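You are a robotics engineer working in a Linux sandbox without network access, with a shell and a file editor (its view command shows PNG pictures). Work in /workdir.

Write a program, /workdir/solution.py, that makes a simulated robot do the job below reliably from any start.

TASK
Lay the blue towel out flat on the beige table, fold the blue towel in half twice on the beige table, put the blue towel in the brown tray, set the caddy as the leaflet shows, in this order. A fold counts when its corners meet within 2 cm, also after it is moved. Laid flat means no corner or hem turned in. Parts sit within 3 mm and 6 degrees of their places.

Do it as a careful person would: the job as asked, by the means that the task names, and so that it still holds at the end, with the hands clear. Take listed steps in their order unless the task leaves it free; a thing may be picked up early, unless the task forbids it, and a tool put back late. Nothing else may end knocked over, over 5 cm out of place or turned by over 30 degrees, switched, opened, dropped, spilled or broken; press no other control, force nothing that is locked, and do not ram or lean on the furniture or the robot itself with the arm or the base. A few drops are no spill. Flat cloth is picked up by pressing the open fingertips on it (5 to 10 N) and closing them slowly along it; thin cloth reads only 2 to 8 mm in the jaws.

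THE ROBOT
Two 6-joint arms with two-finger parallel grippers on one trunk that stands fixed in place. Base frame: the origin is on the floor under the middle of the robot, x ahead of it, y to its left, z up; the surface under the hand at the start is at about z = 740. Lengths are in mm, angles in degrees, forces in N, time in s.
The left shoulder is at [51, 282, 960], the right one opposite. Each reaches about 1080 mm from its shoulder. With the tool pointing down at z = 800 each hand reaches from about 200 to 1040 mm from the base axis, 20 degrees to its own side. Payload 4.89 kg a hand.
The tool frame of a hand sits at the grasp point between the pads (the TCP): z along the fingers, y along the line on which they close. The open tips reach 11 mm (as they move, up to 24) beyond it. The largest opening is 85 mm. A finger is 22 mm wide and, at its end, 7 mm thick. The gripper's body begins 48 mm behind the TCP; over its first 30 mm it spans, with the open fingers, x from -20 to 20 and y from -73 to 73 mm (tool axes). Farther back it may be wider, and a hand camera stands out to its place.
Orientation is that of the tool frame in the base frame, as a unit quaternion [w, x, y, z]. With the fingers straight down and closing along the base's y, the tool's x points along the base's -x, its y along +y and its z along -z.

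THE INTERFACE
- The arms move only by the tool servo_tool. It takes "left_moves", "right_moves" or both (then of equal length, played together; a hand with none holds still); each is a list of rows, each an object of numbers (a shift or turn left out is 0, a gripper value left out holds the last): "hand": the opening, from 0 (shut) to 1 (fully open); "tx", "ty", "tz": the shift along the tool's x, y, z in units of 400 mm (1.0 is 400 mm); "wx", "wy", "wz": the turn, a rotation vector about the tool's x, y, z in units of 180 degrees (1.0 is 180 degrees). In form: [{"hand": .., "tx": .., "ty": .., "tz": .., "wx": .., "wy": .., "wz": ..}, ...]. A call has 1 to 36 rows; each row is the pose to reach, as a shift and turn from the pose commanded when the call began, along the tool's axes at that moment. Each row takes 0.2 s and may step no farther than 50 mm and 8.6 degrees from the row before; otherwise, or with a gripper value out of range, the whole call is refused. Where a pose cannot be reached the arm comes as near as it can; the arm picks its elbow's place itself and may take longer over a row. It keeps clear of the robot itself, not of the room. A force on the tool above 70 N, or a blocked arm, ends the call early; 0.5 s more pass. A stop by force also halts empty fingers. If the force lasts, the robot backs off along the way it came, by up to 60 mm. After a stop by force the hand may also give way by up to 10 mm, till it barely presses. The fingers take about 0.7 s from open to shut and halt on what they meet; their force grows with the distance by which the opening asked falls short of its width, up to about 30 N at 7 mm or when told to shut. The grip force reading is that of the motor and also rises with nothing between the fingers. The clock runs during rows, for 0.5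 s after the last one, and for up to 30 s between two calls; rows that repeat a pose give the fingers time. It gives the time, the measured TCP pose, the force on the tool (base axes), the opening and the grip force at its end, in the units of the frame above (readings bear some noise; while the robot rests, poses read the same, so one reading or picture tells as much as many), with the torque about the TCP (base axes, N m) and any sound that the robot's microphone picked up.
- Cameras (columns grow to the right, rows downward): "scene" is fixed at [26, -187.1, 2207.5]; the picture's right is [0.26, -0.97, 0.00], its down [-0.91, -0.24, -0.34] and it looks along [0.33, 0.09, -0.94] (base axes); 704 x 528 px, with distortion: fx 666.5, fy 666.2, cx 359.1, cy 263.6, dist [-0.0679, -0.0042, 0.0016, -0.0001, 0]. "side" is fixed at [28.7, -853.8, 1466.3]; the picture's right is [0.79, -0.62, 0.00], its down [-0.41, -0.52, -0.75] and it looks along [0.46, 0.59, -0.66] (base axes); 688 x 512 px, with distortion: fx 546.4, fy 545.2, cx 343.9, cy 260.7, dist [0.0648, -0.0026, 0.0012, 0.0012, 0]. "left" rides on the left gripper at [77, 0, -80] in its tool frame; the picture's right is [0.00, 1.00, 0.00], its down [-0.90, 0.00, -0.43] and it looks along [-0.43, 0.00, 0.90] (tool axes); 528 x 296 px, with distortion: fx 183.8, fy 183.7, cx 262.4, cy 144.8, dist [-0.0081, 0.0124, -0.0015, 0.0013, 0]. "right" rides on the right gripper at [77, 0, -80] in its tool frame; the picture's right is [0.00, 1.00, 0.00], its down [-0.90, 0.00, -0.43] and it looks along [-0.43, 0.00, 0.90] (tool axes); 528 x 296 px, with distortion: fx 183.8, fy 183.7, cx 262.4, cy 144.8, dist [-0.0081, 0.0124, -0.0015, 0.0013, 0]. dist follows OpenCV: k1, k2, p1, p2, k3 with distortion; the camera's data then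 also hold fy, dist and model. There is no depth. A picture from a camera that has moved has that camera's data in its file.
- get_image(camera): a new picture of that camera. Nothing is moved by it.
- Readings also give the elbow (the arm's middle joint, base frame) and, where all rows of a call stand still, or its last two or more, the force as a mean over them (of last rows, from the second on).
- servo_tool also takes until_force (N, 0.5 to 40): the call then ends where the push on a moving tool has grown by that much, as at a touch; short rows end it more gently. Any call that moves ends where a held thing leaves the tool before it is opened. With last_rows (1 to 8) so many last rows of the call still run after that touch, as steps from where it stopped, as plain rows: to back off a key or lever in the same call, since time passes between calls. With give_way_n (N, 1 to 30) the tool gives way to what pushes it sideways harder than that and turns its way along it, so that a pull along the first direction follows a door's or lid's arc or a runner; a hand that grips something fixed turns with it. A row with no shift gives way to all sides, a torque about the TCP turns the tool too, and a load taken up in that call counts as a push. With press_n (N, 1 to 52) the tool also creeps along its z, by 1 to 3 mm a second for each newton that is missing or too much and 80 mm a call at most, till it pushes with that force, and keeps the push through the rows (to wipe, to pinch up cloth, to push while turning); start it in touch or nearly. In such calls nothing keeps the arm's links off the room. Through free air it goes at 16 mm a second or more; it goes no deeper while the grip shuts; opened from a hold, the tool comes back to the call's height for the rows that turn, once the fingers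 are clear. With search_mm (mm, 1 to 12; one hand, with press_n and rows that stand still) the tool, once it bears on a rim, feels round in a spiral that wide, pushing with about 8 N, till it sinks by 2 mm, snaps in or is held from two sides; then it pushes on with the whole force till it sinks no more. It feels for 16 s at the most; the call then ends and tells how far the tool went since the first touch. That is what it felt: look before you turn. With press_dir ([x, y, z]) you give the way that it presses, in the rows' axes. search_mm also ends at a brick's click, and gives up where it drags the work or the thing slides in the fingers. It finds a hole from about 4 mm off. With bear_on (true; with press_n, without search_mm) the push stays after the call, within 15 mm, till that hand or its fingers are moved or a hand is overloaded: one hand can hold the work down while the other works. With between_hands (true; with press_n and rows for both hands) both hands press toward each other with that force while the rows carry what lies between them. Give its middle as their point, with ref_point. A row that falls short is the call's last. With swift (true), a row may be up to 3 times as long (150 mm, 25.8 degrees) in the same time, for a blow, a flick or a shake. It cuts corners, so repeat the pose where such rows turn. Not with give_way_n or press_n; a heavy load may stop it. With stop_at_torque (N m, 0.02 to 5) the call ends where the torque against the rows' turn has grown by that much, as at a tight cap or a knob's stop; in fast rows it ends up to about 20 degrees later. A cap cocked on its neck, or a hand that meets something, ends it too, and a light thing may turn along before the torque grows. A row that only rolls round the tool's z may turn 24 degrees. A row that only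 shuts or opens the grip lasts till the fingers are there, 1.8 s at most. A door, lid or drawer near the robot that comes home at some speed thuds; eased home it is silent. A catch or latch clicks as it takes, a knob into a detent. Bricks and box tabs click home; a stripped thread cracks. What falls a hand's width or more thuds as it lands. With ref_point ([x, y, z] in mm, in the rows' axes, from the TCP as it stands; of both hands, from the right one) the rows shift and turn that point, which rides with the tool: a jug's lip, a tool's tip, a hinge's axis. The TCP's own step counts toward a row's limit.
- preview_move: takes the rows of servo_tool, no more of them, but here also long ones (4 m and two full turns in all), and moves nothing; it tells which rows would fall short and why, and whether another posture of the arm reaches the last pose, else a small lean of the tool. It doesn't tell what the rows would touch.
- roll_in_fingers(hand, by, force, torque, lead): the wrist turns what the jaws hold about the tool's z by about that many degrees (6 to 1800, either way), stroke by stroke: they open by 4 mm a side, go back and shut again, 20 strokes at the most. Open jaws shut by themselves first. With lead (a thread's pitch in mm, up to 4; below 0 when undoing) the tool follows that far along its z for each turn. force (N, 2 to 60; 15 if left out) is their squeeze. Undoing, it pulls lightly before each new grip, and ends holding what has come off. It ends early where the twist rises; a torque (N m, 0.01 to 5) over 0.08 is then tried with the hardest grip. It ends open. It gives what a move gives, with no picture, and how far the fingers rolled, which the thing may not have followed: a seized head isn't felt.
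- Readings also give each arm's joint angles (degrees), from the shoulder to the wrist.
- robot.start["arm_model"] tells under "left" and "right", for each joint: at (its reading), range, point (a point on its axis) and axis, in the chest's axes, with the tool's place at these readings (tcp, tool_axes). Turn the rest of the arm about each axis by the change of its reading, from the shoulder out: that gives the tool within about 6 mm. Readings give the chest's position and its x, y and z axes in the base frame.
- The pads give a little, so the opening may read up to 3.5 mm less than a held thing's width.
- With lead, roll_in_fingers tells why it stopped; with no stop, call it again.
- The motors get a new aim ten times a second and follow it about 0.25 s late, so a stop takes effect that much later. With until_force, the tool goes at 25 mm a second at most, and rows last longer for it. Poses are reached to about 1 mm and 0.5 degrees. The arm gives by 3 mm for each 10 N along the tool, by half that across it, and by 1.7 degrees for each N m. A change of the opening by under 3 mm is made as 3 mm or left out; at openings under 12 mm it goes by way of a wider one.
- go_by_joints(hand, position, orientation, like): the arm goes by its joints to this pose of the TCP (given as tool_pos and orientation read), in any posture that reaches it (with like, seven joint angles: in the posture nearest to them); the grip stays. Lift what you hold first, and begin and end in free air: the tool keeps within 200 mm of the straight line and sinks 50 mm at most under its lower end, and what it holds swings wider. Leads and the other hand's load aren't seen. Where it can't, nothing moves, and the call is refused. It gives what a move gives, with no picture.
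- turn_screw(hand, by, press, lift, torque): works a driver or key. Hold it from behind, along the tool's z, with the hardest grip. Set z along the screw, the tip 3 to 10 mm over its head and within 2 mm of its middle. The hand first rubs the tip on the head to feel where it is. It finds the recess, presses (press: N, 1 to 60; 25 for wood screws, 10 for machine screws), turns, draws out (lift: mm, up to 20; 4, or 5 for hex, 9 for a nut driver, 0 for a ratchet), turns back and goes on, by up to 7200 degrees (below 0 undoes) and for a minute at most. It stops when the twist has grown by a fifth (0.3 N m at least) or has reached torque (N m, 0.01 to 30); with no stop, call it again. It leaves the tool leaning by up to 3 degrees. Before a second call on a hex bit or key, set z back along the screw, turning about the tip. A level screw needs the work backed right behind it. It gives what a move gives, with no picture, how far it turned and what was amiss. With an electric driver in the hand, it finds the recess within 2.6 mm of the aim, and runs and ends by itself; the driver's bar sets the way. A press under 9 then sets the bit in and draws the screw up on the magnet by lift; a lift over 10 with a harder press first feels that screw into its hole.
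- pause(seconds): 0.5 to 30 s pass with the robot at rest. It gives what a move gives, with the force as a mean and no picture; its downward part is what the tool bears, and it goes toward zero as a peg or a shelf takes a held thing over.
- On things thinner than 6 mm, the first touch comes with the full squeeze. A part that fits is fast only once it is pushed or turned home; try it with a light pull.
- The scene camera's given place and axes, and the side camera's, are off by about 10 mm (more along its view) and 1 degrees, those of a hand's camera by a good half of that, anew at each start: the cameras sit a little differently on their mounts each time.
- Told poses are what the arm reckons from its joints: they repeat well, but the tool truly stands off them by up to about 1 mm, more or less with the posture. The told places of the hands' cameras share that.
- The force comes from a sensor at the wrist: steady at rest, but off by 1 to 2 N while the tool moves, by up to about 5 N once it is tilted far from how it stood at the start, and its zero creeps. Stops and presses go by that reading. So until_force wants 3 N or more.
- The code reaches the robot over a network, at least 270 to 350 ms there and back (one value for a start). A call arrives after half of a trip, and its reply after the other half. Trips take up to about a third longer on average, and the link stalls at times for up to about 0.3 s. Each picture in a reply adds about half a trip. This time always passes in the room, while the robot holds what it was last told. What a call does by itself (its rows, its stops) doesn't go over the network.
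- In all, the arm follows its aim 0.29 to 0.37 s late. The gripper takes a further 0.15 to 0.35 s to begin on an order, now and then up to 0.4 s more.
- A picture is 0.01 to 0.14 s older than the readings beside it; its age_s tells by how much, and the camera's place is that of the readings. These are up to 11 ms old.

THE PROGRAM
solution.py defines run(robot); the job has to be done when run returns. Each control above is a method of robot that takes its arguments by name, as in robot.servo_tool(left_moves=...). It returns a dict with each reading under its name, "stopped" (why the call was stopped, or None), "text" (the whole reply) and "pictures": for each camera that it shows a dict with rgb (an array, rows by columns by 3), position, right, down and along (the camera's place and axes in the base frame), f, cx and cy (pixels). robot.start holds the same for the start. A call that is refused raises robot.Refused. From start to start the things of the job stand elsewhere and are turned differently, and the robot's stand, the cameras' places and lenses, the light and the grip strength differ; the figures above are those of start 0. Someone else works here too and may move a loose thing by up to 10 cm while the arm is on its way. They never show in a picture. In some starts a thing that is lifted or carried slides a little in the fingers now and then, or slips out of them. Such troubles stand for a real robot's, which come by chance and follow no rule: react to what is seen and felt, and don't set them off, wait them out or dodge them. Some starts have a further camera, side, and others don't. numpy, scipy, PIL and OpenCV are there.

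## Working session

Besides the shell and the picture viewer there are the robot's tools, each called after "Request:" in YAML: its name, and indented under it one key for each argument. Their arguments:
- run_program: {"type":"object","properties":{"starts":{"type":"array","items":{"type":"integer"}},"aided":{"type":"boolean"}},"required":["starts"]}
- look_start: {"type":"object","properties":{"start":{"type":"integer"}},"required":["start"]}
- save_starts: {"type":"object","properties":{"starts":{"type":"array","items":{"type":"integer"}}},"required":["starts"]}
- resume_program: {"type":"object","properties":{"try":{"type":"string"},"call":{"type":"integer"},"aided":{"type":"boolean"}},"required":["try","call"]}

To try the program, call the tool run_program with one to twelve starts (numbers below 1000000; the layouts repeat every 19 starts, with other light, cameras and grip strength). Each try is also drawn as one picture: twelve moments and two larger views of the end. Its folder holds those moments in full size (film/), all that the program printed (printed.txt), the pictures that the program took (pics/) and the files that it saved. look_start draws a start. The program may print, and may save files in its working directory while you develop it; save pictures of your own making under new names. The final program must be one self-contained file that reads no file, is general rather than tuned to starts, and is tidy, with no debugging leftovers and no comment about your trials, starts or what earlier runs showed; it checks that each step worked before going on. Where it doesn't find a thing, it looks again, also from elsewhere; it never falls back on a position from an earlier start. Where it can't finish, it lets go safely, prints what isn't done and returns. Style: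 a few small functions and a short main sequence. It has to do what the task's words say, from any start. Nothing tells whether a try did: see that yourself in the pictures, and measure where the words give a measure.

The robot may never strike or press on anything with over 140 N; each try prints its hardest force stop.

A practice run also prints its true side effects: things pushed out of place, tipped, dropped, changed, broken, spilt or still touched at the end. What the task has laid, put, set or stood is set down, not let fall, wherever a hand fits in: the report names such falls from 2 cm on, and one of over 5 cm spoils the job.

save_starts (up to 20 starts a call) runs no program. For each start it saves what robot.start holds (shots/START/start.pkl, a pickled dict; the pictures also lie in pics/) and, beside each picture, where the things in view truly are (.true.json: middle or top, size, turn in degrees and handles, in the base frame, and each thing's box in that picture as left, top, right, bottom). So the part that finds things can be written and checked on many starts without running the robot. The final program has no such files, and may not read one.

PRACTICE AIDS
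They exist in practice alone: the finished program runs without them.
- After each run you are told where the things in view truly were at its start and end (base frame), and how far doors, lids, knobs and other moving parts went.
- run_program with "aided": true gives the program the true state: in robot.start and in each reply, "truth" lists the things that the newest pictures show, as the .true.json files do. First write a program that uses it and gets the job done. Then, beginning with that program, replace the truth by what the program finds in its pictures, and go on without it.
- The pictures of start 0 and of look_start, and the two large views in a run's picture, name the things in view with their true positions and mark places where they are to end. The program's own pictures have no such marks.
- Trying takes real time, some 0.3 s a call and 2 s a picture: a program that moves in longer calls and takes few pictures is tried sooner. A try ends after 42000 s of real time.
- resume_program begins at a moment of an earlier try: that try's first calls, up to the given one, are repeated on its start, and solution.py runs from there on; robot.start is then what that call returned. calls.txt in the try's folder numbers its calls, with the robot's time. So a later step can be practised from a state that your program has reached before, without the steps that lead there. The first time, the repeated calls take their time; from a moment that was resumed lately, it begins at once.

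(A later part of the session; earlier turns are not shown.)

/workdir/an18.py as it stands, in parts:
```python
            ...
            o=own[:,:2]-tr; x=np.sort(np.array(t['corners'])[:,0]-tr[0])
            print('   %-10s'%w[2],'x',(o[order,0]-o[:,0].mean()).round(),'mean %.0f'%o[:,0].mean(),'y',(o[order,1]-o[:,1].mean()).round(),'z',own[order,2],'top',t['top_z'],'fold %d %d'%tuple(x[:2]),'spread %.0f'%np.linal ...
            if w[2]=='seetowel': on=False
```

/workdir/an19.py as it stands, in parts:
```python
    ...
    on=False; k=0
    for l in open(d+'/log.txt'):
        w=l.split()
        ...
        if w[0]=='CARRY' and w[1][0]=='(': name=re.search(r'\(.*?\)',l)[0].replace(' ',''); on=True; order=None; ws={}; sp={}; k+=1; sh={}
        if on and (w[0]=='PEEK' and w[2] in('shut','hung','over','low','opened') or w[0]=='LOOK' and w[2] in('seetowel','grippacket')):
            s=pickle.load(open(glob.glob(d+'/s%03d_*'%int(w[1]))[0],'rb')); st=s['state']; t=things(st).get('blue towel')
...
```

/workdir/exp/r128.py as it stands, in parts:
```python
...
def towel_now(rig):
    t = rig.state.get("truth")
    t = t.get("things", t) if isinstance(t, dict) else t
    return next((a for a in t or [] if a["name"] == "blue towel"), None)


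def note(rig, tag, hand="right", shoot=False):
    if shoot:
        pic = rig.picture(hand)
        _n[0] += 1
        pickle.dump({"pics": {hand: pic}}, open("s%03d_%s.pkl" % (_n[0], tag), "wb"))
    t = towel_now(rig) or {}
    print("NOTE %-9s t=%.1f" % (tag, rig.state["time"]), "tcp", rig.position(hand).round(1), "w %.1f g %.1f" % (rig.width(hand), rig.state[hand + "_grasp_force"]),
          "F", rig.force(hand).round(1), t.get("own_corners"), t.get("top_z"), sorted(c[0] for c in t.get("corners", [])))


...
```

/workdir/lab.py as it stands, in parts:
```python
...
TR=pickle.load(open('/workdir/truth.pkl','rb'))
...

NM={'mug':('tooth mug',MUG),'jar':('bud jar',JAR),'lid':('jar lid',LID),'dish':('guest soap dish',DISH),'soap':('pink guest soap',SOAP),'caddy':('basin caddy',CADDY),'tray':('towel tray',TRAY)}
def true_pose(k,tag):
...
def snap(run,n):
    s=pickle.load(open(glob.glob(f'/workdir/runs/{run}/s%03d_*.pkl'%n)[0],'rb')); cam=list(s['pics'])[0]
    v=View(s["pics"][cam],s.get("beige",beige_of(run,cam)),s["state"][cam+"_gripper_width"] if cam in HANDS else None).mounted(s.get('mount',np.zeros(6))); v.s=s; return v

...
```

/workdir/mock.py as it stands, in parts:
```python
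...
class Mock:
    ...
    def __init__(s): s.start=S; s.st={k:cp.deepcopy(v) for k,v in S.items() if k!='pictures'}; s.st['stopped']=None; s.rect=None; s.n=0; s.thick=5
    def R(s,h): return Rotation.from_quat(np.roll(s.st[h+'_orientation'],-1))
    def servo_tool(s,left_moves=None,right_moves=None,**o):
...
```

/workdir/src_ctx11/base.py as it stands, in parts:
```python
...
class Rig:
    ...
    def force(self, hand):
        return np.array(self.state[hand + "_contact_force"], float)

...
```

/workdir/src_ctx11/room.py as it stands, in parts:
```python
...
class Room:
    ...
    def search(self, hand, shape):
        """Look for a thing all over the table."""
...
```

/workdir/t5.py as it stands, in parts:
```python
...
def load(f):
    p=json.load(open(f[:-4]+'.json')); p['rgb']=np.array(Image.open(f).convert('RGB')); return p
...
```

```bash
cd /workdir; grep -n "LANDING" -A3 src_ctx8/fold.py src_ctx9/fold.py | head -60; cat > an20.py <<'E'
from lab import *
import sys,re
def things(st):
    t=st.get('truth'); t=t.get('things',t) if isinstance(t,dict) else t
    return {a['name']:a for a in t or []}
R=[]
for d in sorted(sum((glob.glob(g) for g in sys.argv[1:]),[])):
    on=False; k=0; tr=np.array(TR[int(d.split('start')[1])%19]['towel tray']['centre'][:2])
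    for l in open(d+'/log.txt'):
        w=l.split()
        if not w: continue
        if w[0]=='ROUND': k=0
        if w[0]=='CARRY' and w[1][0]=='(': name=re.search(r'\(.*?\)',l)[0].replace(' ',''); on=True; order=None; k+=1; line=''
        if on and (w[0]=='PEEK' and w[2] in('shut','hung','over','low','opened') or w[0]=='LOOK' and w[2] in('seetowel','grippacket')):
            s=pickle.load(open(glob.glob(d+'/s%03d_*'%int(w[1]))[0],'rb')); st=s['state']; t=things(st).get('blue towel')
            if not t: continue
            hand=list(s['pics'])[0]; own=np.array(t['own_corners'])
            if order is None: order=np.argsort(own[:,2])
            if w[2] in('over','low'):
                q=Rotation.from_quat(np.roll(st[hand+'_orientation'],-1)).as_matrix()[:,2]; tip=np.array(st[hand+'_tool_pos'])+24*q
                fold=np.sort(np.array(t['corners'])[:,0])[:2].mean()
                line+=' | %s tip %3.0f,%2.0f l%2.0f fold %4.0f bot %3.0f,%3.0f F %4.1f'%(w[2][:2],tip[0]-tr[0],tip[2]-745,np.degrees(np.arcsin(q[0])),fold-tr[0],own[order[0],0]-tip[0],own[order[0],2]-tip[2],st[hand+'_contact_force'][2])
            if w[2]=='seetowel':
                on=False; o=own[:,:2]
                R.append((name,k,'%s#%d %-10s'%(d[14:],k,name)+line+' | end %s top %d'%((o[order,0]-o[:,0].mean()).round(),t['top_z'])))
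for *_,l in sorted(R): print(l)
E
python3 an20.py 'runs/029_*' 'runs/030_*' | cut -c1-200
```

```text
src_ctx9/fold.py:199:LANDING = ((-121, 135, 0), (-95, 112, 10), (-20, 70, 35), (8, 55, 35), (-17, 28, 35), (-17, 28, 0))
src_ctx9/fold.py-200-TRAY_FLOOR = TABLE_Z + 5
src_ctx9/fold.py-201-
src_ctx9/fold.py-202-
--
src_ctx9/fold.py:235:                      upright(lane + way * LANDING[0][0], 945, rig.aim[hand].yaw + turn)]}, hold=2)
src_ctx9/fold.py-236-    peek(rig, "hung", hand)
src_ctx9/fold.py:237:    path = [fingertip_at(hand, at(lane + way * run, TRAY_FLOOR + z), way, 0, way * lean) for run, z, lean in LANDING]
src_ctx9/fold.py-238-    haul(rig, {hand: path[:4]}, speed=90, hold=1)
src_ctx9/fold.py-239-    peek(rig, "over", hand)
src_ctx9/fold.py-240-    haul(rig, {hand: path[4:]}, speed=50, hold=1)
--
src_ctx9/fold.py:242:    spread_loop(rig, hand, lane + way * LANDING[-1][0], -way, 32)
src_ctx9/fold.py:243:    room.open_corner = lane + way * (LANDING[-1][0] + 32 + PIN[0]) - aside * PIN[1]
src_ctx9/fold.py-244-    return Packet(room.open_corner, -way, aside)
src_ctx9/fold.py-245-
src_ctx9/fold.py-246-
101#1 (0)        | ov tip   9,55 l35 fold  -96 bot  24,-37 F -1.4 | lo tip -16,28 l 0 fold -127 bot  33,-25 F -0.2 | end [ 3.  2.  2. -7.] top 777
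103#1 (0)        | ov tip   9,54 l34 fold  -99 bot  31,-34 F  0.2 | lo tip -14,28 l 1 fold -124 bot  37,-25 F  1.0 | end [ 2.  2.  1. -5.] top 776
103#1 (0)        | ov tip   9,54 l35 fold -100 bot  17,-41 F  0.4 | lo tip -15,29 l 1 fold -126 bot  30,-26 F  0.4 | end [  5.   3.   2. -10.] top 796
103#1 (0)        | ov tip   9,55 l35 fold -104 bot  26,-50 F  0.5 | lo tip -15,28 l 0 fold -132 bot  45,-25 F  1.3 | end [-2.  0. -4.  6.] top 806
103#1 (0)        | ov tip  10,54 l34 fold -106 bot  36,-40 F  0.1 | lo tip -14,29 l 1 fold -128 bot  42,-26 F  1.2 | end [ 4. -0.  3. -6.] top 778
103#1 (0)        | ov tip  10,55 l35 fold -102 bot  23,-50 F  0.4 | lo tip -15,30 l 1 fold -126 bot  51,-20 F  3.1 | end [12.  1. -4. -9.] top 788
103#1 (0)        | ov tip  11,55 l35 fold -106 bot  21,-51 F  0.4 | lo tip -15,30 l 1 fold -128 bot  46,-25 F  2.9 | end [-16.  15.   4.  -2.] top 786
104#1 (0)        | ov tip   8,54 l35 fold -104 bot  39,-18 F -1.1 | lo tip -15,31 l 1 fold -114 bot  42, -8 F  4.5 | end [ 2.  2.  2. -6.] top 783
107#1 (0)        | ov tip   9,56 l35 fold -104 bot  22,-40 F -0.5 | lo tip -16,28 l 1 fold -127 bot  34,-25 F  1.6 | end [ 4.  3.  3. -9.] top 792
108#1 (0)        | ov tip   9,55 l35 fold -107 bot  33,-27 F  0.7 | lo tip -14,30 l 1 fold -120 bot  36,-25 F  5.0 | end [ 1.  7.  2. -9.] top 787
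109#1 (0)        | ov tip  10,55 l35 fold -102 bot  24,-38 F -3.0 | lo tip -17,27 l 1 fold -131 bot  38,-24 F  0.8 | end [ 0.  3.  4. -7.] top 777
110#1 (0)        | ov tip   9,55 l35 fold -102 bot  32,-49 F  0.2 | lo tip -16,28 l 0 fold -130 bot  52,-25 F  1.3 | end [ 6.  2. -2. -6.] top 794
111#1 (0)        | ov tip   9,55 l35 fold -103 bot  20,-40 F  0.0 | lo tip -16,28 l 1 fold -132 bot  34,-25 F  0.9 | end [ 2.  2.  3. -6.] top 777
112#1 (0)        | ov tip   9,55 l35 fold -100 bot  40,-25 F  0.7 | lo tip -17,29 l-0 fold -128 bot  36,-26 F  1.5 | end [  2.   3.   4. -10.] top 800
113#1 (0)        | ov tip   9,55 l33 fold  -98 bot  33,-40 F -0.1 | lo tip -15,28 l-0 fold -128 bot  41,-25 F  0.0 | end [ 1.  6. -2. -6.] top 785
96#1 (0)        | ov tip   9,54 l34 fold -103 bot  28,-28 F  0.4 | lo tip -12,32 l 1 fold -110 bot  42, -8 F  6.6 | end [-3.  3.  4. -5.] top 803
96#1 (0)        | ov tip   9,54 l35 fold  -96 bot  41,-30 F  0.6 | lo tip -13,32 l 1 fold  -98 bot  48,-21 F  8.4 | end [ 2.  4.  1. -8.] top 796
99#1 (0)        | ov tip   7,55 l35 fold -106 bot  23,-28 F -0.4 | lo tip -16,31 l 1 fold -110 bot  37,-14 F  5.9 | end [-1.  5.  3. -6.] top 794
76#2 (0,25,0)   | ov tip  40,55 l-0 fold  -77 bot  16,-39 F  0.3 | lo tip  15,29 l 0 fold  -85 bot  31,-26 F  2.8 | end [ 0. -2.  5. -3.] top 800
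88#2 (0,25,0)   | ov tip  41,56 l 0 fold  -76 bot   4,-25 F -1.0 | lo tip  17,31 l 0 fold  -86 bot  20,-16 F  5.5 | end [-26. -20.  -0.  46.] top 800
94#7 (0,25,0)   | ov tip  38,55 l-0 fold  -64 bot   6,-23 F -0.5 | lo tip  14,28 l-0 fold  -90 bot   6,-23 F  1.1 | end [  0.   3.   6. -10.] top 794
86#0 (0,25,30)  | ov tip  24,55 l-0 fold  -67 bot  13,-37 F -0.1 | lo tip  -1,28 l 0 fold  -81 bot  25,-24 F  1.7 | end [-4.  0. -2.  6.] top 811
77#1 (0,25,30)  | ov tip  26,55 l 0 fold  -89 bot  22,-28 F  0.1 | lo tip   2,31 l 0 fold  -94 bot  32,-21 F  6.2 | end [ 1.  5.  2. -9.] top 791
80#1 (0,25,30)  | ov tip  26,54 l-0 fold  -92 bot  12,-44 F -0.1 | lo tip   3,31 l 0 fold  -94 bot  34,-25 F  6.0 | end [-1.  5.  1. -6.] top 785
80#1 (0,25,30)  | ov tip  26,55 l-0 fold  -89 bot   4,-28 F -0.3 | lo tip   1,29 l 0 fold -100 bot  13,-25 F  4.0 | end [-40.  15.  11.  15.] top 801
88#1 (0,25,30)  | ov tip  27,54 l-0 fold  -94 bot  10,-27 F -0.6 | lo tip   4,30 l 0 fold -100 bot  29,-16 F  5.1 | end [-1.  5.  5. -8.] top 780
87#2 (0,25,30)  | ov tip  25,55 l-0 fold  -80 bot   9,-39 F -0.6 | lo tip  -1,29 l 0 fold  -94 bot  28,-26 F  3.0 | end [-14. -22.  -3.  40.] top 800
94#6 (0,25,30)  | ov tip  25,55 l 0 fold  -91 bot   1,-22 F -0.6 | lo tip  -0,29 l 0 fold -104 bot   4,-21 F  2.5 | end [-1.  3.  7. -8.] top 796
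79#1 (20,30,0)  | ov tip  48,56 l20 fold  -61 bot  10,-44 F -0.5 | lo tip  18,29 l 1 fold  -92 bot  34,-26 F  2.5 | end [ 3. -4.  3. -2.] top 801
94#1 (20,30,0)  | ov tip  47,55 l20 fold  -74 bot  29,-34 F -0.9 | lo tip  17,29 l 1 fold  -95 bot  38,-26 F  2.2 | end [-2.  2.  5. -6.] top 781
77#2 (20,30,0)  | ov tip  45,55 l20 fold  -64 bot  18,-27 F  0.3 | lo tip  15,28 l 0 fold -100 bot  20,-25 F  0.2 | end [  2.   6.   2. -10.] top 799
83#2 (20,30,0)  | ov tip  47,55 l20 fold  -74 bot  15,-26 F -1.6 | lo tip  19,30 l 1 fold  -85 bot  24,-23 F  4.0 | end [-18.  -9.  -1.  27.] top 800
94#8 (20,30,0)  | ov tip  44,55 l20 fold  -50 bot  16,-18 F -0.1 | lo tip  15,29 l 1 fold  -66 bot  13,-20 F  2.8 | end [-4.  1.  6. -4.] top 799
81#0 (35,0,0)   | ov tip  14,55 l35 fold  -74 bot  25,-20 F -0.1 | lo tip  14,28 l 0 fold  -88 bot  18,-25 F -0.1 | end [-4.  2.  3. -2.] top 808
78#1 (35,0,0)   | ov tip  16,55 l35 fold -100 bot   5,-52 F -1.1 | lo tip  16,29 l 0 fold -108 bot   5,-27 F  2.6 | end [-26.   7.  12.   6.] top 783
94#2 (35,0,0)   | ov tip  16,55 l34 fold  -98 bot  23,-21 F -0.6 | lo tip  16,28 l 1 fold -108 bot  20,-25 F -0.6 | end [ 2.  3.  5. -9.] top 781
76#4 (35,0,0)   | ov tip  14,55 l35 fold  -76 bot  22,-52 F  0.6 | lo tip  16,32 l 1 fold  -78 bot  18,-28 F  8.3 | end [-51. -31.  41.  40.] top 792
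79#4 (35,0,0)   | ov tip  16,55 l35 fold  -45 bot  25,-16 F -2.1 | lo tip  16,28 l 1 fold  -60 bot  17,-25 F  0.2 | end [-8. -8.  8.  9.] top 817
94#9 (35,0,0)   | ov tip  12,55 l33 fold  -74 bot  16,-18 F -0.5 | lo tip  13,28 l 1 fold  -84 bot   8,-25 F -0.5 | end [-2.  2.  6. -7.] top 805
81#1 (35,15,0)  | ov tip  30,55 l35 fold  -78 bot  29,-19 F -0.7 | lo tip  18,30 l 1 fold  -83 bot  34,-16 F  4.5 | end [-4.  7.  3. -5.] top 793
83#1 (35,15,0)  | ov tip  32,54 l35 fold  -74 bot  22,-18 F -2.6 | lo tip  18,29 l 1 fold  -89 bot  30,-12 F  3.5 | end [-6.  2.  8. -3.] top 776
86#1 (35,15,0)  | ov tip  32,56 l35 fold  -75 bot  21,-47 F -1.6 | lo tip  16,28 l 1 fold  -95 bot  44,-21 F  2.1 | end [ 4.  1. -5. -1.] top 800
87#1 (35,15,0)  | ov tip  31,55 l35 fold  -86 bot  33,-26 F -0.8 | lo tip  16,30 l 1 fold  -92 bot  35,-26 F  3.4 | end [-3.  0.  7. -5.] top 788
79#2 (35,15,0)  | ov tip  30,55 l35 fold  -56 bot  16,-23 F -1.5 | lo tip  15,29 l 1 fold  -70 bot   9,-25 F  2.2 | end [-2. -8. -2. 12.] top 813
76#3 (35,15,0)  | ov tip  28,55 l35 fold  -44 bot  22,-23 F  0.2 | lo tip  14,30 l 1 fold  -58 bot  20,-23 F  2.5 | end [-5. -5.  3.  8.] top 817
94#5 (35,15,0)  | ov tip  28,55 l35 fold  -79 bot  13,-20 F -0.5 | lo tip  13,28 l 0 fold -103 bot   3,-24 F  0.1 | end [ 2.  3.  5. -9.] top 790
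77#0 (35,15,20) | ov tip  19,55 l35 fold  -70 bot  19,-14 F  0.5 | lo tip   4,28 l-0 fold  -93 bot  10,-22 F  1.0 | end [-8. -2.  3.  8.] top 812
76#1 (35,15,20) | ov tip  21,56 l35 fold  -88 bot  36,-38 F  0.2 | lo tip   6,28 l 0 fold -111 bot  40,-25 F  0.6 | end [ 2.  1.  4. -6.] top 774
87#2 (35,15,20) | ov tip  18,55 l35 fold  -89 bot  17,-15 F -0.9 | lo tip   5,29 l 1 fold -105 bot  13,-19 F  1.5 | end [-1. -1.  4. -2.] top 797
94#4 (35,15,20) | ov tip  20,56 l35 fold  -90 bot  22,-22 F -0.6 | lo tip   5,29 l 1 fold -104 bot  16,-26 F  1.9 | end [-1.  3.  6. -9.] top 792
79#5 (35,15,20) | ov tip  21,55 l35 fold  -42 bot  19,-39 F -2.2 | lo tip   7,29 l 1 fold  -66 bot  27,-27 F  2.4 | end [-19.  13. -19.  26.] top 797
87#1 (50,0,0)   | ov tip  15,54 l50 fold  -94 bot  29,-39 F -1.0 | lo tip  16,29 l 0 fold -108 bot  20,-26 F  0.8 | end [-9.  9.  3. -3.] top 796
79#3 (50,0,0)   | ov tip  15,55 l50 fold  -44 bot  22,-41 F -3.3 | lo tip  15,28 l 0 fold  -62 bot  30,-25 F  2.3 | end [-1. -8. 11. -3.] top 815
94#3 (50,0,0)   | ov tip  15,56 l34 fold  -96 bot  23,-18 F  0.0 | lo tip  16,28 l 1 fold -106 bot  19,-25 F  1.0 | end [  4.   5.   5. -13.] top 786
```

```bash
cd /workdir && ls && wc -l src/*
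```

```text
__pycache__
an1.py
an10.py
an11.py
an12.py
an13.py
an14.py
an15.py
an16.py
an17.py
an18.py
an19.py
an2.py
an20.py
an3.py
an4.py
an5.py
an6.py
an7.py
an8.py
an9.py
ca.py
cb.py
cl.py
cm.py
cons.py
ct.py
cz.py
depth.py
err9.pkl
err9b.pkl
exp
final
fl.py
ga.py
gb.py
hd.py
hs.py
hv.py
kin.py
lab.py
labc.py
lg.sh
lint.py
m1.py
m2.py
m3.py
m4.py
m5.py
m6.py
mk.sh
mkall.sh
mkfinal.py
mkresume.py
mock.py
moved.py
nf.py
pics
pk.py
reg.py
rp.py
runs
seq.py
shots
show.py
shut.py
solution.py
src
src_ctx10
src_ctx11
src_ctx4
src_ctx5
src_ctx6
src_ctx7
src_ctx8
src_ctx9
start0
su.py
t.py
t1.py
t2.py
t3.py
t4.py
t5.py
t6.py
t7.py
t8.py
tl.sh
tr.py
truth.pkl
v
  204 src/base.py
   38 src/calib.py
   38 src/calib_klt.py
  112 src/cloth.py
   59 src/dev.py
  291 src/fold.py
   29 src/main.py
  237 src/parts.py
  149 src/room.py
  128 src/shapes.py
   19 src/top.py
  245 src/towel.py
  116 src/view.py
   42 src/view_old.py
 1707 total
```

```bash
cd /workdir && cat src/fold.py
```

```text
# ---------------------------------------------------------------- seeing the layers

# The towel folded twice: where its corners meet, and the ways from there along its length and its width.
Packet = namedtuple("Packet", "corner inward aside")
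STRIP_SIDES, PACKET_SIDES = (143, 474), (147, 234)


def edge_beyond(view, place, way, band, z):
    """How far beyond a place the towel ends along a way, over a band that runs sideways from that place."""
    steps = np.arange(-55, 55, 0.5)
    lanes = place + steps[:, None, None] * way + np.linspace(0.2, 1, 15)[:, None] * band
    blue = sample(view.masks["blue"], view.pixels(lifted(lanes, z))) > 0.5
    edge = np.median(np.where(blue, steps[:, None], -99).max(0))
    if abs(edge) > 53:
        raise Trouble("the fold is not where it should be")
    return edge


def hem_depth(view, place, inward, side, z):
    """How far inward of a place the top layer's hem passes. It shows as the innermost sharp step to darker cloth."""
    depths, lanes, slopes = np.arange(34, -22, -0.5), np.linspace(5, 30, 14), np.linspace(-0.3, 0.3, 13)
    pixels = view.pixels(lifted(place + np.add.outer(depths, np.outer(slopes, lanes))[..., None] * inward + lanes[:, None] * side, z))
    light = np.log(sample(view.rgb[..., 2], pixels) + 2) - np.clip(sample(view.edges("blue"), pixels) + 0.5, 0, 1)
    sharp = ndimage.gaussian_filter1d(light, 6, 0, 1) - ndimage.gaussian_filter1d(light, 2, 0, 1)
    steps = np.clip(sharp, -0.025, 0.04).mean(2).max(1)
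    return depths[np.argmax((steps == ndimage.maximum_filter1d(steps, 9)) & (steps >= min(steps.max(), 0.014)))]


def layer_corners(room, hand, place, inward, aside, layers):
    """Look straight down on a corner of the folded towel. Returns the top layer's corner and the two outermost ones."""
    z, inwards = TABLE_Z + 6 * layers, np.array([inward, aside])
    cloth = Cloth(room, room.look_from(hand, place + aside * 68 + inward * 8, z + 65, heading(aside)), z - layers * 2)
    top = place = cloth.corner(place, inwards)
    for ways in (inwards, inwards[::-1]) * 2:
        top = top + ways[0] * hem_depth(cloth.view, top, *ways, z)
    rim = cloth.view.on_level(np.argwhere((np.abs(cloth.view.edges("blue")) < 0.6) * cloth.view.clear)[:, ::-1], cloth.z)
    rim = rim[np.argsort(np.linalg.norm(rim - place, axis=1))[:150]]
    seen = np.array([top, *rim[np.argmin(rim @ inwards.T @ [[2.2, 1], [1, 2.2]], 0)]])
    print("LAYERS", layers, hand, "seen", seen.round(1).tolist(), "in", inwards.round(3).tolist(), corners_now(room.rig))
    return seen


def hem_gap(room, hand, turn):
    """How far apart two corners lie after the first fold. A hidden lower corner is taken to lie where last seen."""
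    top, *outer = layer_corners(room, hand, turn.corner, -turn.way, turn.aside, 2)
    gap = max(size(place - top) for place in outer)
    print("GAP1", hand, "%.1f %.1f" % (gap, size(turn.corner - top)))
    return gap if gap > 6 else size(turn.corner - top)


def see_folded(room, place, z, layers, sides):
    """Look at the folded towel, which must have the outline that it has when its corners meet."""
    cloth = see_towel(room, place, z, 3 * layers + 1)
    print("OBLONG?", cloth.box()[1], "%.3f" % cloth.fill(), cloth.corners().reshape(4, 2).round().tolist())
    if np.any(np.abs(cloth.box()[1] - sides) > 24) or cloth.fill() < 0.82:
        raise Trouble("the folded towel is askew")
    return cloth


def see_packet(room, guess, layers):
    """Look at the towel folded twice. Returns it as a packet and as cloth, and how far apart its corners lie."""
    middle = guess.corner + np.array(PACKET_SIDES) / 2 @ (guess.aside, guess.inward)
    cloth, hand = see_folded(room, middle, 990, layers, PACKET_SIDES), room.nearer_hand(middle)
    corners = cloth.corners()
    index = min(np.ndindex(2, 2), key=lambda index: size(corners[index] - guess.corner))
    packet = Packet(corners[index], *sorted(sides_from(corners, *index), key=lambda way: way @ guess.aside))
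    gap = spatial.distance.pdist(layer_corners(room, hand, *packet, layers)).max()
    print("GAP2", hand, "%.1f" % gap, corners_now(room.rig))
    return packet, cloth, gap


# ---------------------------------------------------------------- folding the towel

# For an edge of so many layers: how far in it is pinched, and how far from its corner; how far its corner comes to
# lie beyond the fingertips and beside them once it is let go; how much higher than half its way it is swung.
Edge = namedtuple("Edge", "layers depth shift flap side slack")
HEM, STRIP_END = Edge(1, 41, 28, 45.5, 23.5, 8), Edge(2, 48, 47, 41, 44.5, 13)
STRIP_WIDTH = 139.0
# The second fold makes the inner layers creep out by twice this, so the first one lays its hem this far aside.
CREEP = 12.0
END = {"right": 0, "left": 1}
# A pinched edge on its way from start to end, near the corner that it is to meet; aside leads along the edge.
Turn = namedtuple("Turn", "start end corner way aside slack")


def pinch_edge(room, hand, corner, inward, aside, edge):
    """Pinch all layers of an edge, with the camera over their corner. Returns where the inner finger has pinned them."""
    shift = aside * edge.shift
    place = pinch(room, hand, corner + shift, inward, heading(aside), edge.depth, edge.layers,
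                  lambda cloth: cloth.corner(corner, (inward, aside)) + shift)
    return place + inward * edge.depth


def leading(hand, place, z, way, lean, width=0):
    """The pose that has the lower fingertip over a place, with the fingers leaning along their way."""
    return fingertip_at(hand, at(place, z), -way * np.sign(lean), width, way * lean)


def swing(hand, turn, z, lean):
    """The poses that carry a pinched edge over a peak, where the cloth hangs straight down to its crease."""
    stride = turn.end - turn.start
    peak, ahead = TABLE_Z + size(stride) / 2 + turn.slack, turn.way * (turn.slack - 5)
    return [leading(hand, turn.start + stride * run + ahead * up, z + (peak - z) * up, turn.way, 15 + (lean - 15) * run)
            for run, up in ((0.25, 0.5), (0.5, 1), (0.78, 0.55), (1, 0))]


def lay_edges(rig, spots, z, lean):
    """Open the hands at their (place, way) with the lower finger standing still, and draw them off the edge."""
    haul(rig, {hand: [leading(hand, place, z, way, lean)] for hand, (place, way) in spots.items()}, speed=60, hold=1)
    say(rig, "low %d" % lean, spots)
    peek(rig, "low", [*spots][-1])
    rig.move({hand: [leading(hand, place, z, way, lean, w) for w in np.linspace(17, 72 if lean > 0 else 45, 7 if lean > 0 else 4)]
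              for hand, (place, way) in spots.items()}, hold=2)
    way_out = ((0, 10), (30, 18), (35, 80)) if lean > 0 else ((42, 30), (50, 90))
    rig.move({hand: [Pose(rig.aim[hand].pos + at(way * run, up)) for run, up in way_out] for hand, (_, way) in spots.items()}, speed=70)


def follow(view, turn, z):
    """The turn, shifted along with the lower corner as this view shows it."""
    corner = turn.corner + turn.way * edge_beyond(view, turn.corner, turn.way, turn.aside * 22, z)
    slid = corner - turn.aside * edge_beyond(view, corner, -turn.aside, -turn.way * 20, z) - turn.corner
    return turn._replace(start=turn.start + slid, end=turn.end + slid, corner=turn.corner + slid)


def close_in(room, turns, edge, z, lean):
    """Bring the held edge over the lower corners, which slide easily. Returns the turns, and how taut each fold is."""
    for again in (True, True, True, False):
        views = {hand: room.look(hand) for hand in turns}
        turns, old = {hand: follow(views[hand], turn, TABLE_Z + 3 * edge.layers) for hand, turn in turns.items()}, turns
        slid = {hand: turns[hand].corner - old[hand].corner for hand in turns}
        print("FOLLOW", edge.layers, {h: (slid[h].round(1).tolist(), t.corner.round(1).tolist(), t.end.round(1).tolist()) for h, t in turns.items()}, corners_now(room.rig))
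        if not again or max(map(size, slid.values())) < 2.6:
            break
        haul(room.rig, {hand: [leading(hand, turn.end, z, turn.way, lean)] for hand, turn in turns.items()}, speed=60, hold=1)
    if edge is HEM:
        return turns, {hand: edge_beyond(views[hand], turn.corner - turn.way * STRIP_WIDTH, -turn.way, turn.aside * 35, TABLE_Z + 6)
                       for hand, turn in turns.items()}
    return turns, {hand: 12 * (slid[hand] @ turn.way > 2.6) for hand, turn in turns.items()}


def turn_over(room, turns, edge, lean):
    """Swing the pinched edge over, anew if its crease lies wrong, and lay it down. Returns the turns as they ended."""
    z, back = TABLE_Z + 8 + 12 * edge.layers, dict.fromkeys(turns, [])
    for again in (True, True, False):
        haul(room.rig, {hand: back[hand] + swing(hand, turn, z, lean) for hand, turn in turns.items()}, speed=120, hold=1)
        turns, taut = close_in(room, turns, edge, z, lean)
        print("TAUT", edge.layers, {h: float(t) for h, t in taut.items()}, [float(t.slack) for t in turns.values()])
        if not again or all(-6 <= excess <= 4.5 for excess in taut.values()):
            break
        back = {hand: swing(hand, turn, z, lean)[2:0:-1] for hand, turn in turns.items()}
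        turns = {hand: turn._replace(slack=turn.slack + 0.8 * np.clip(taut[hand], -15, 15)) for hand, turn in turns.items()}
    lay_edges(room.rig, {hand: (turn.end, turn.way) for hand, turn in turns.items()}, TABLE_Z + 8 + 8 * edge.layers, lean)
    return turns


def fold_lengthwise(room, corners, toward):
    """Lay the far hem on the near one with both hands, a little toward one hand's side. Returns the strip's corners."""
    turns = {}
    for hand in HANDS:
        (aside, way), near, ahead = sides_from(corners, 1, END[hand]), corners[0, END[hand]], SIDE[hand] * SIDE[toward]
        start = pinch_edge(room, hand, corners[1, END[hand]], way, aside, HEM)
        turns[hand] = Turn(start, near + aside * (HEM.side - ahead * CREEP) - way * (HEM.flap - ahead * 3), near, way, aside, HEM.slack)
    turns = turn_over(room, turns, HEM, 15)
    room.open_corner = turns[toward].corner
    if any(hem_gap(room, hand, turn) > 18.5 for hand, turn in turns.items()):
        raise Trouble("the corners of the first fold don't meet")
    return see_folded(room, (3 * corners[0] + corners[1]).mean(0) / 4, 1030, 2, STRIP_SIDES).corners()


def fold_across(room, corners, hand):
    """Lay the strip's other end on the one on this hand's side. Returns the packet."""
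    way, aside = sides_from(corners, 0, END[OTHER[hand]])
    slide = -way * np.clip(80 - clearance(room, corners[0, END[hand]] + aside * 58), 0, 60)
    room.stand_by(OTHER[hand])
    start = pinch_edge(room, hand, corners[0, END[OTHER[hand]]], way, aside, STRIP_END) + slide
    haul(room.rig, {hand: [leading(hand, start, TABLE_Z + 22, way, 15)]})
    corner = corners[0, END[hand]] + slide
    turn = Turn(start, corner + aside * STRIP_END.side - way * STRIP_END.flap, corner, way, aside, STRIP_END.slack)
    corner = room.open_corner = turn_over(room, {hand: turn}, STRIP_END, -35)[hand].corner
    packet, _, gap = see_packet(room, Packet(corner, -way, aside), 4)
    if gap > 17.5:
        raise Trouble("the corners of the second fold don't meet")
    return packet


def fold_twice(room, corners):
    hand = min(HANDS, key=lambda hand: max(distance(hand, corner) for corner in corners[0]) + 60 * SIDE[hand])
    return fold_across(room, fold_lengthwise(room, corners, hand), hand)


# ---------------------------------------------------------------- putting the towel in the tray

# Where the inner finger stands on the packet to lift it: how far inward of its corners, and how far aside.
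PIN = np.array([107.0, 55.0])
# The fingertips' way into the tray, as (run from its middle, height over its floor, lean). It lays the folded end
# first and goes back at the last, so that the loose end is not tucked under.
LANDING = ((-121, 135, 0), (-95, 112, 10), (-20, 74, 35), (11, 60, 35), (-3, 56, 35), (-17, 28, 35), (-17, 28, 0))
TRAY_FLOOR = TABLE_Z + 5


def spread_loop(rig, hand, pin, inward, width=0, drag=0):
    """Press the fingertips down at a loop of the packet, open them with the inner one standing, and drag it on."""
    rig.move({hand: [fingertip_at(hand, at(pin, TABLE_Z + 7), inward, width, np.zeros(2))]}, speed=30, until_force=3.5)
    z = rig.aim[hand].pos[2] - tip_reach(width)
    say(rig, "pressed %.1f" % z, [hand])
    opening = [fingertip_at(hand, at(pin, z), inward, wider, np.zeros(2)) for wider in np.linspace(max(width, 20), OPEN, 5)]
    rig.move({hand: opening}, speed=22, press_n=4)
    peek(rig, "opened", hand)
    rig.go(hand, rig.aim[hand].pos - at(inward, 0) * drag, speed=30, press_n=4)
    rig.go(hand, rig.aim[hand].pos + UP * 70, speed=70)


def grip_packet(room, hand, packet):
    """Pinch a loop of all the packet's layers from above, near its loose end. Returns where the inner finger stood."""
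    corner, inward, aside = packet
    for _ in range(3):
        cloth = Cloth(room, room.look_from(hand, corner + aside * 58 + inward * 30, TRAVEL_Z, heading(aside)), TABLE_Z + 13)
        corner = cloth.corner(corner, (inward, aside))
        pin = corner + PIN @ (inward, aside)
        closing = [fingertip_at(hand, at(pin, TABLE_Z + 13), inward, width, np.zeros(2)) for width in np.linspace(OPEN, 30, 4)]
        gather(room.rig, hand, *closing)
        if room.rig.width(hand) > 15:
            return pin
        spread_loop(room.rig, hand, pin, inward)
    raise Trouble("the fingers don't catch all layers of the folded towel")


def lay_in_tray(room, hand, packet):
    """Lift the packet, turn it, and lay it lengthwise in the tray. Returns how it should lie there."""
    rig, way = room.rig, along(wrap(room.poses[TRAY][2], 180))
    start, turn = grip_packet(room, hand, packet), wrap(heading(-way) - heading(packet.inward))
    aside = along(heading(packet.aside) + turn)
    lane = room.poses[TRAY][:2] + aside * (PIN[1] - STRIP_WIDTH / 2)
    haul(rig, {hand: [*(upright(start + packet.inward * run, z) for run, z in ((10, 850), (45, 945))),
                      upright(lane + way * LANDING[0][0], 945, rig.aim[hand].yaw + turn)]}, hold=4)
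    peek(rig, "hung", hand)
    path = [fingertip_at(hand, at(lane + way * run, TRAY_FLOOR + z), way, 0, way * lean) for run, z, lean in LANDING]
    haul(rig, {hand: path[:4]}, speed=90, hold=3)
    peek(rig, "over", hand)
    haul(rig, {hand: path[4:]}, speed=50, hold=1)
    peek(rig, "low", hand)
    spread_loop(rig, hand, lane + way * LANDING[-1][0], -way, drag=32)
    room.open_corner = lane + way * (LANDING[-1][0] + 32 + PIN[0]) - aside * PIN[1]
    return Packet(room.open_corner, -way, aside)


def is_tucked(cloth, gap):
    """Whether a lower layer is turned under: it then leaves a notch, or doesn't show beside the top one."""
    return cloth.notch() > 13 or gap < 4.5


def smooth_hump(room, hand, packet, lack):
    """Stand the fingertips on both slopes of a hump near the packet's loose end, and open them by the length it lacks."""
    corner, inward, aside = packet
    width = OPEN - lack - 9
    pin = corner + inward * (width + 31) + aside * STRIP_WIDTH / 2
    room.stand_by(OTHER[hand])
    room.travel(hand, pin - inward * width / 2, 840, heading(aside), width)
    spread_loop(room.rig, hand, pin, inward, width)
    return packet._replace(corner=corner - inward * lack)


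def put_in_tray(room, packet):
    """Put the packet in the tray and smooth it. It must lie clear of the walls, with its corners together."""
    room.stand_by("left")
    tray = room.locate("right", TRAY, 0, 1100)
    hand = room.nearer_hand(packet.corner, tray + (100, 0, 0))
    room.stand_by(OTHER[hand])
    print("CARRY (0) t=%.0f" % room.rig.state["time"], corners_now(room.rig))
    packet, cloth, gap = see_packet(room, lay_in_tray(room, hand, packet), 5)
    lack = PACKET_SIDES[1] - cloth.box()[1][1]
    if lack > 6 and not is_tucked(cloth, gap):
        _, cloth, gap = see_packet(room, smooth_hump(room, hand, packet, lack), 5)
    print("CARRIED", corners_now(room.rig))
    room.poses[TRAY] = fit(cloth.view, TRAY, tray, TABLE_Z)[:3]
    if gap > 18 or is_tucked(cloth, gap) or max(gap_to(room, TRAY, place) for place in cloth.outline) > -5:
        raise Trouble("the towel doesn't lie neatly in the tray")


def stow_towel(room):
    """Lay the towel flat, fold it twice and put it in the tray; if a step goes wrong, begin again."""
    for _ in range(9):
        print("ROUND t=%.0f" % room.rig.state["time"])
        corners = lay_flat(room)
        try:
            return put_in_tray(room, fold_twice(room, corners))
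        except Trouble as trouble:
            put_down(room, trouble)
    raise Trouble("the towel could not be folded and put in the tray")
```

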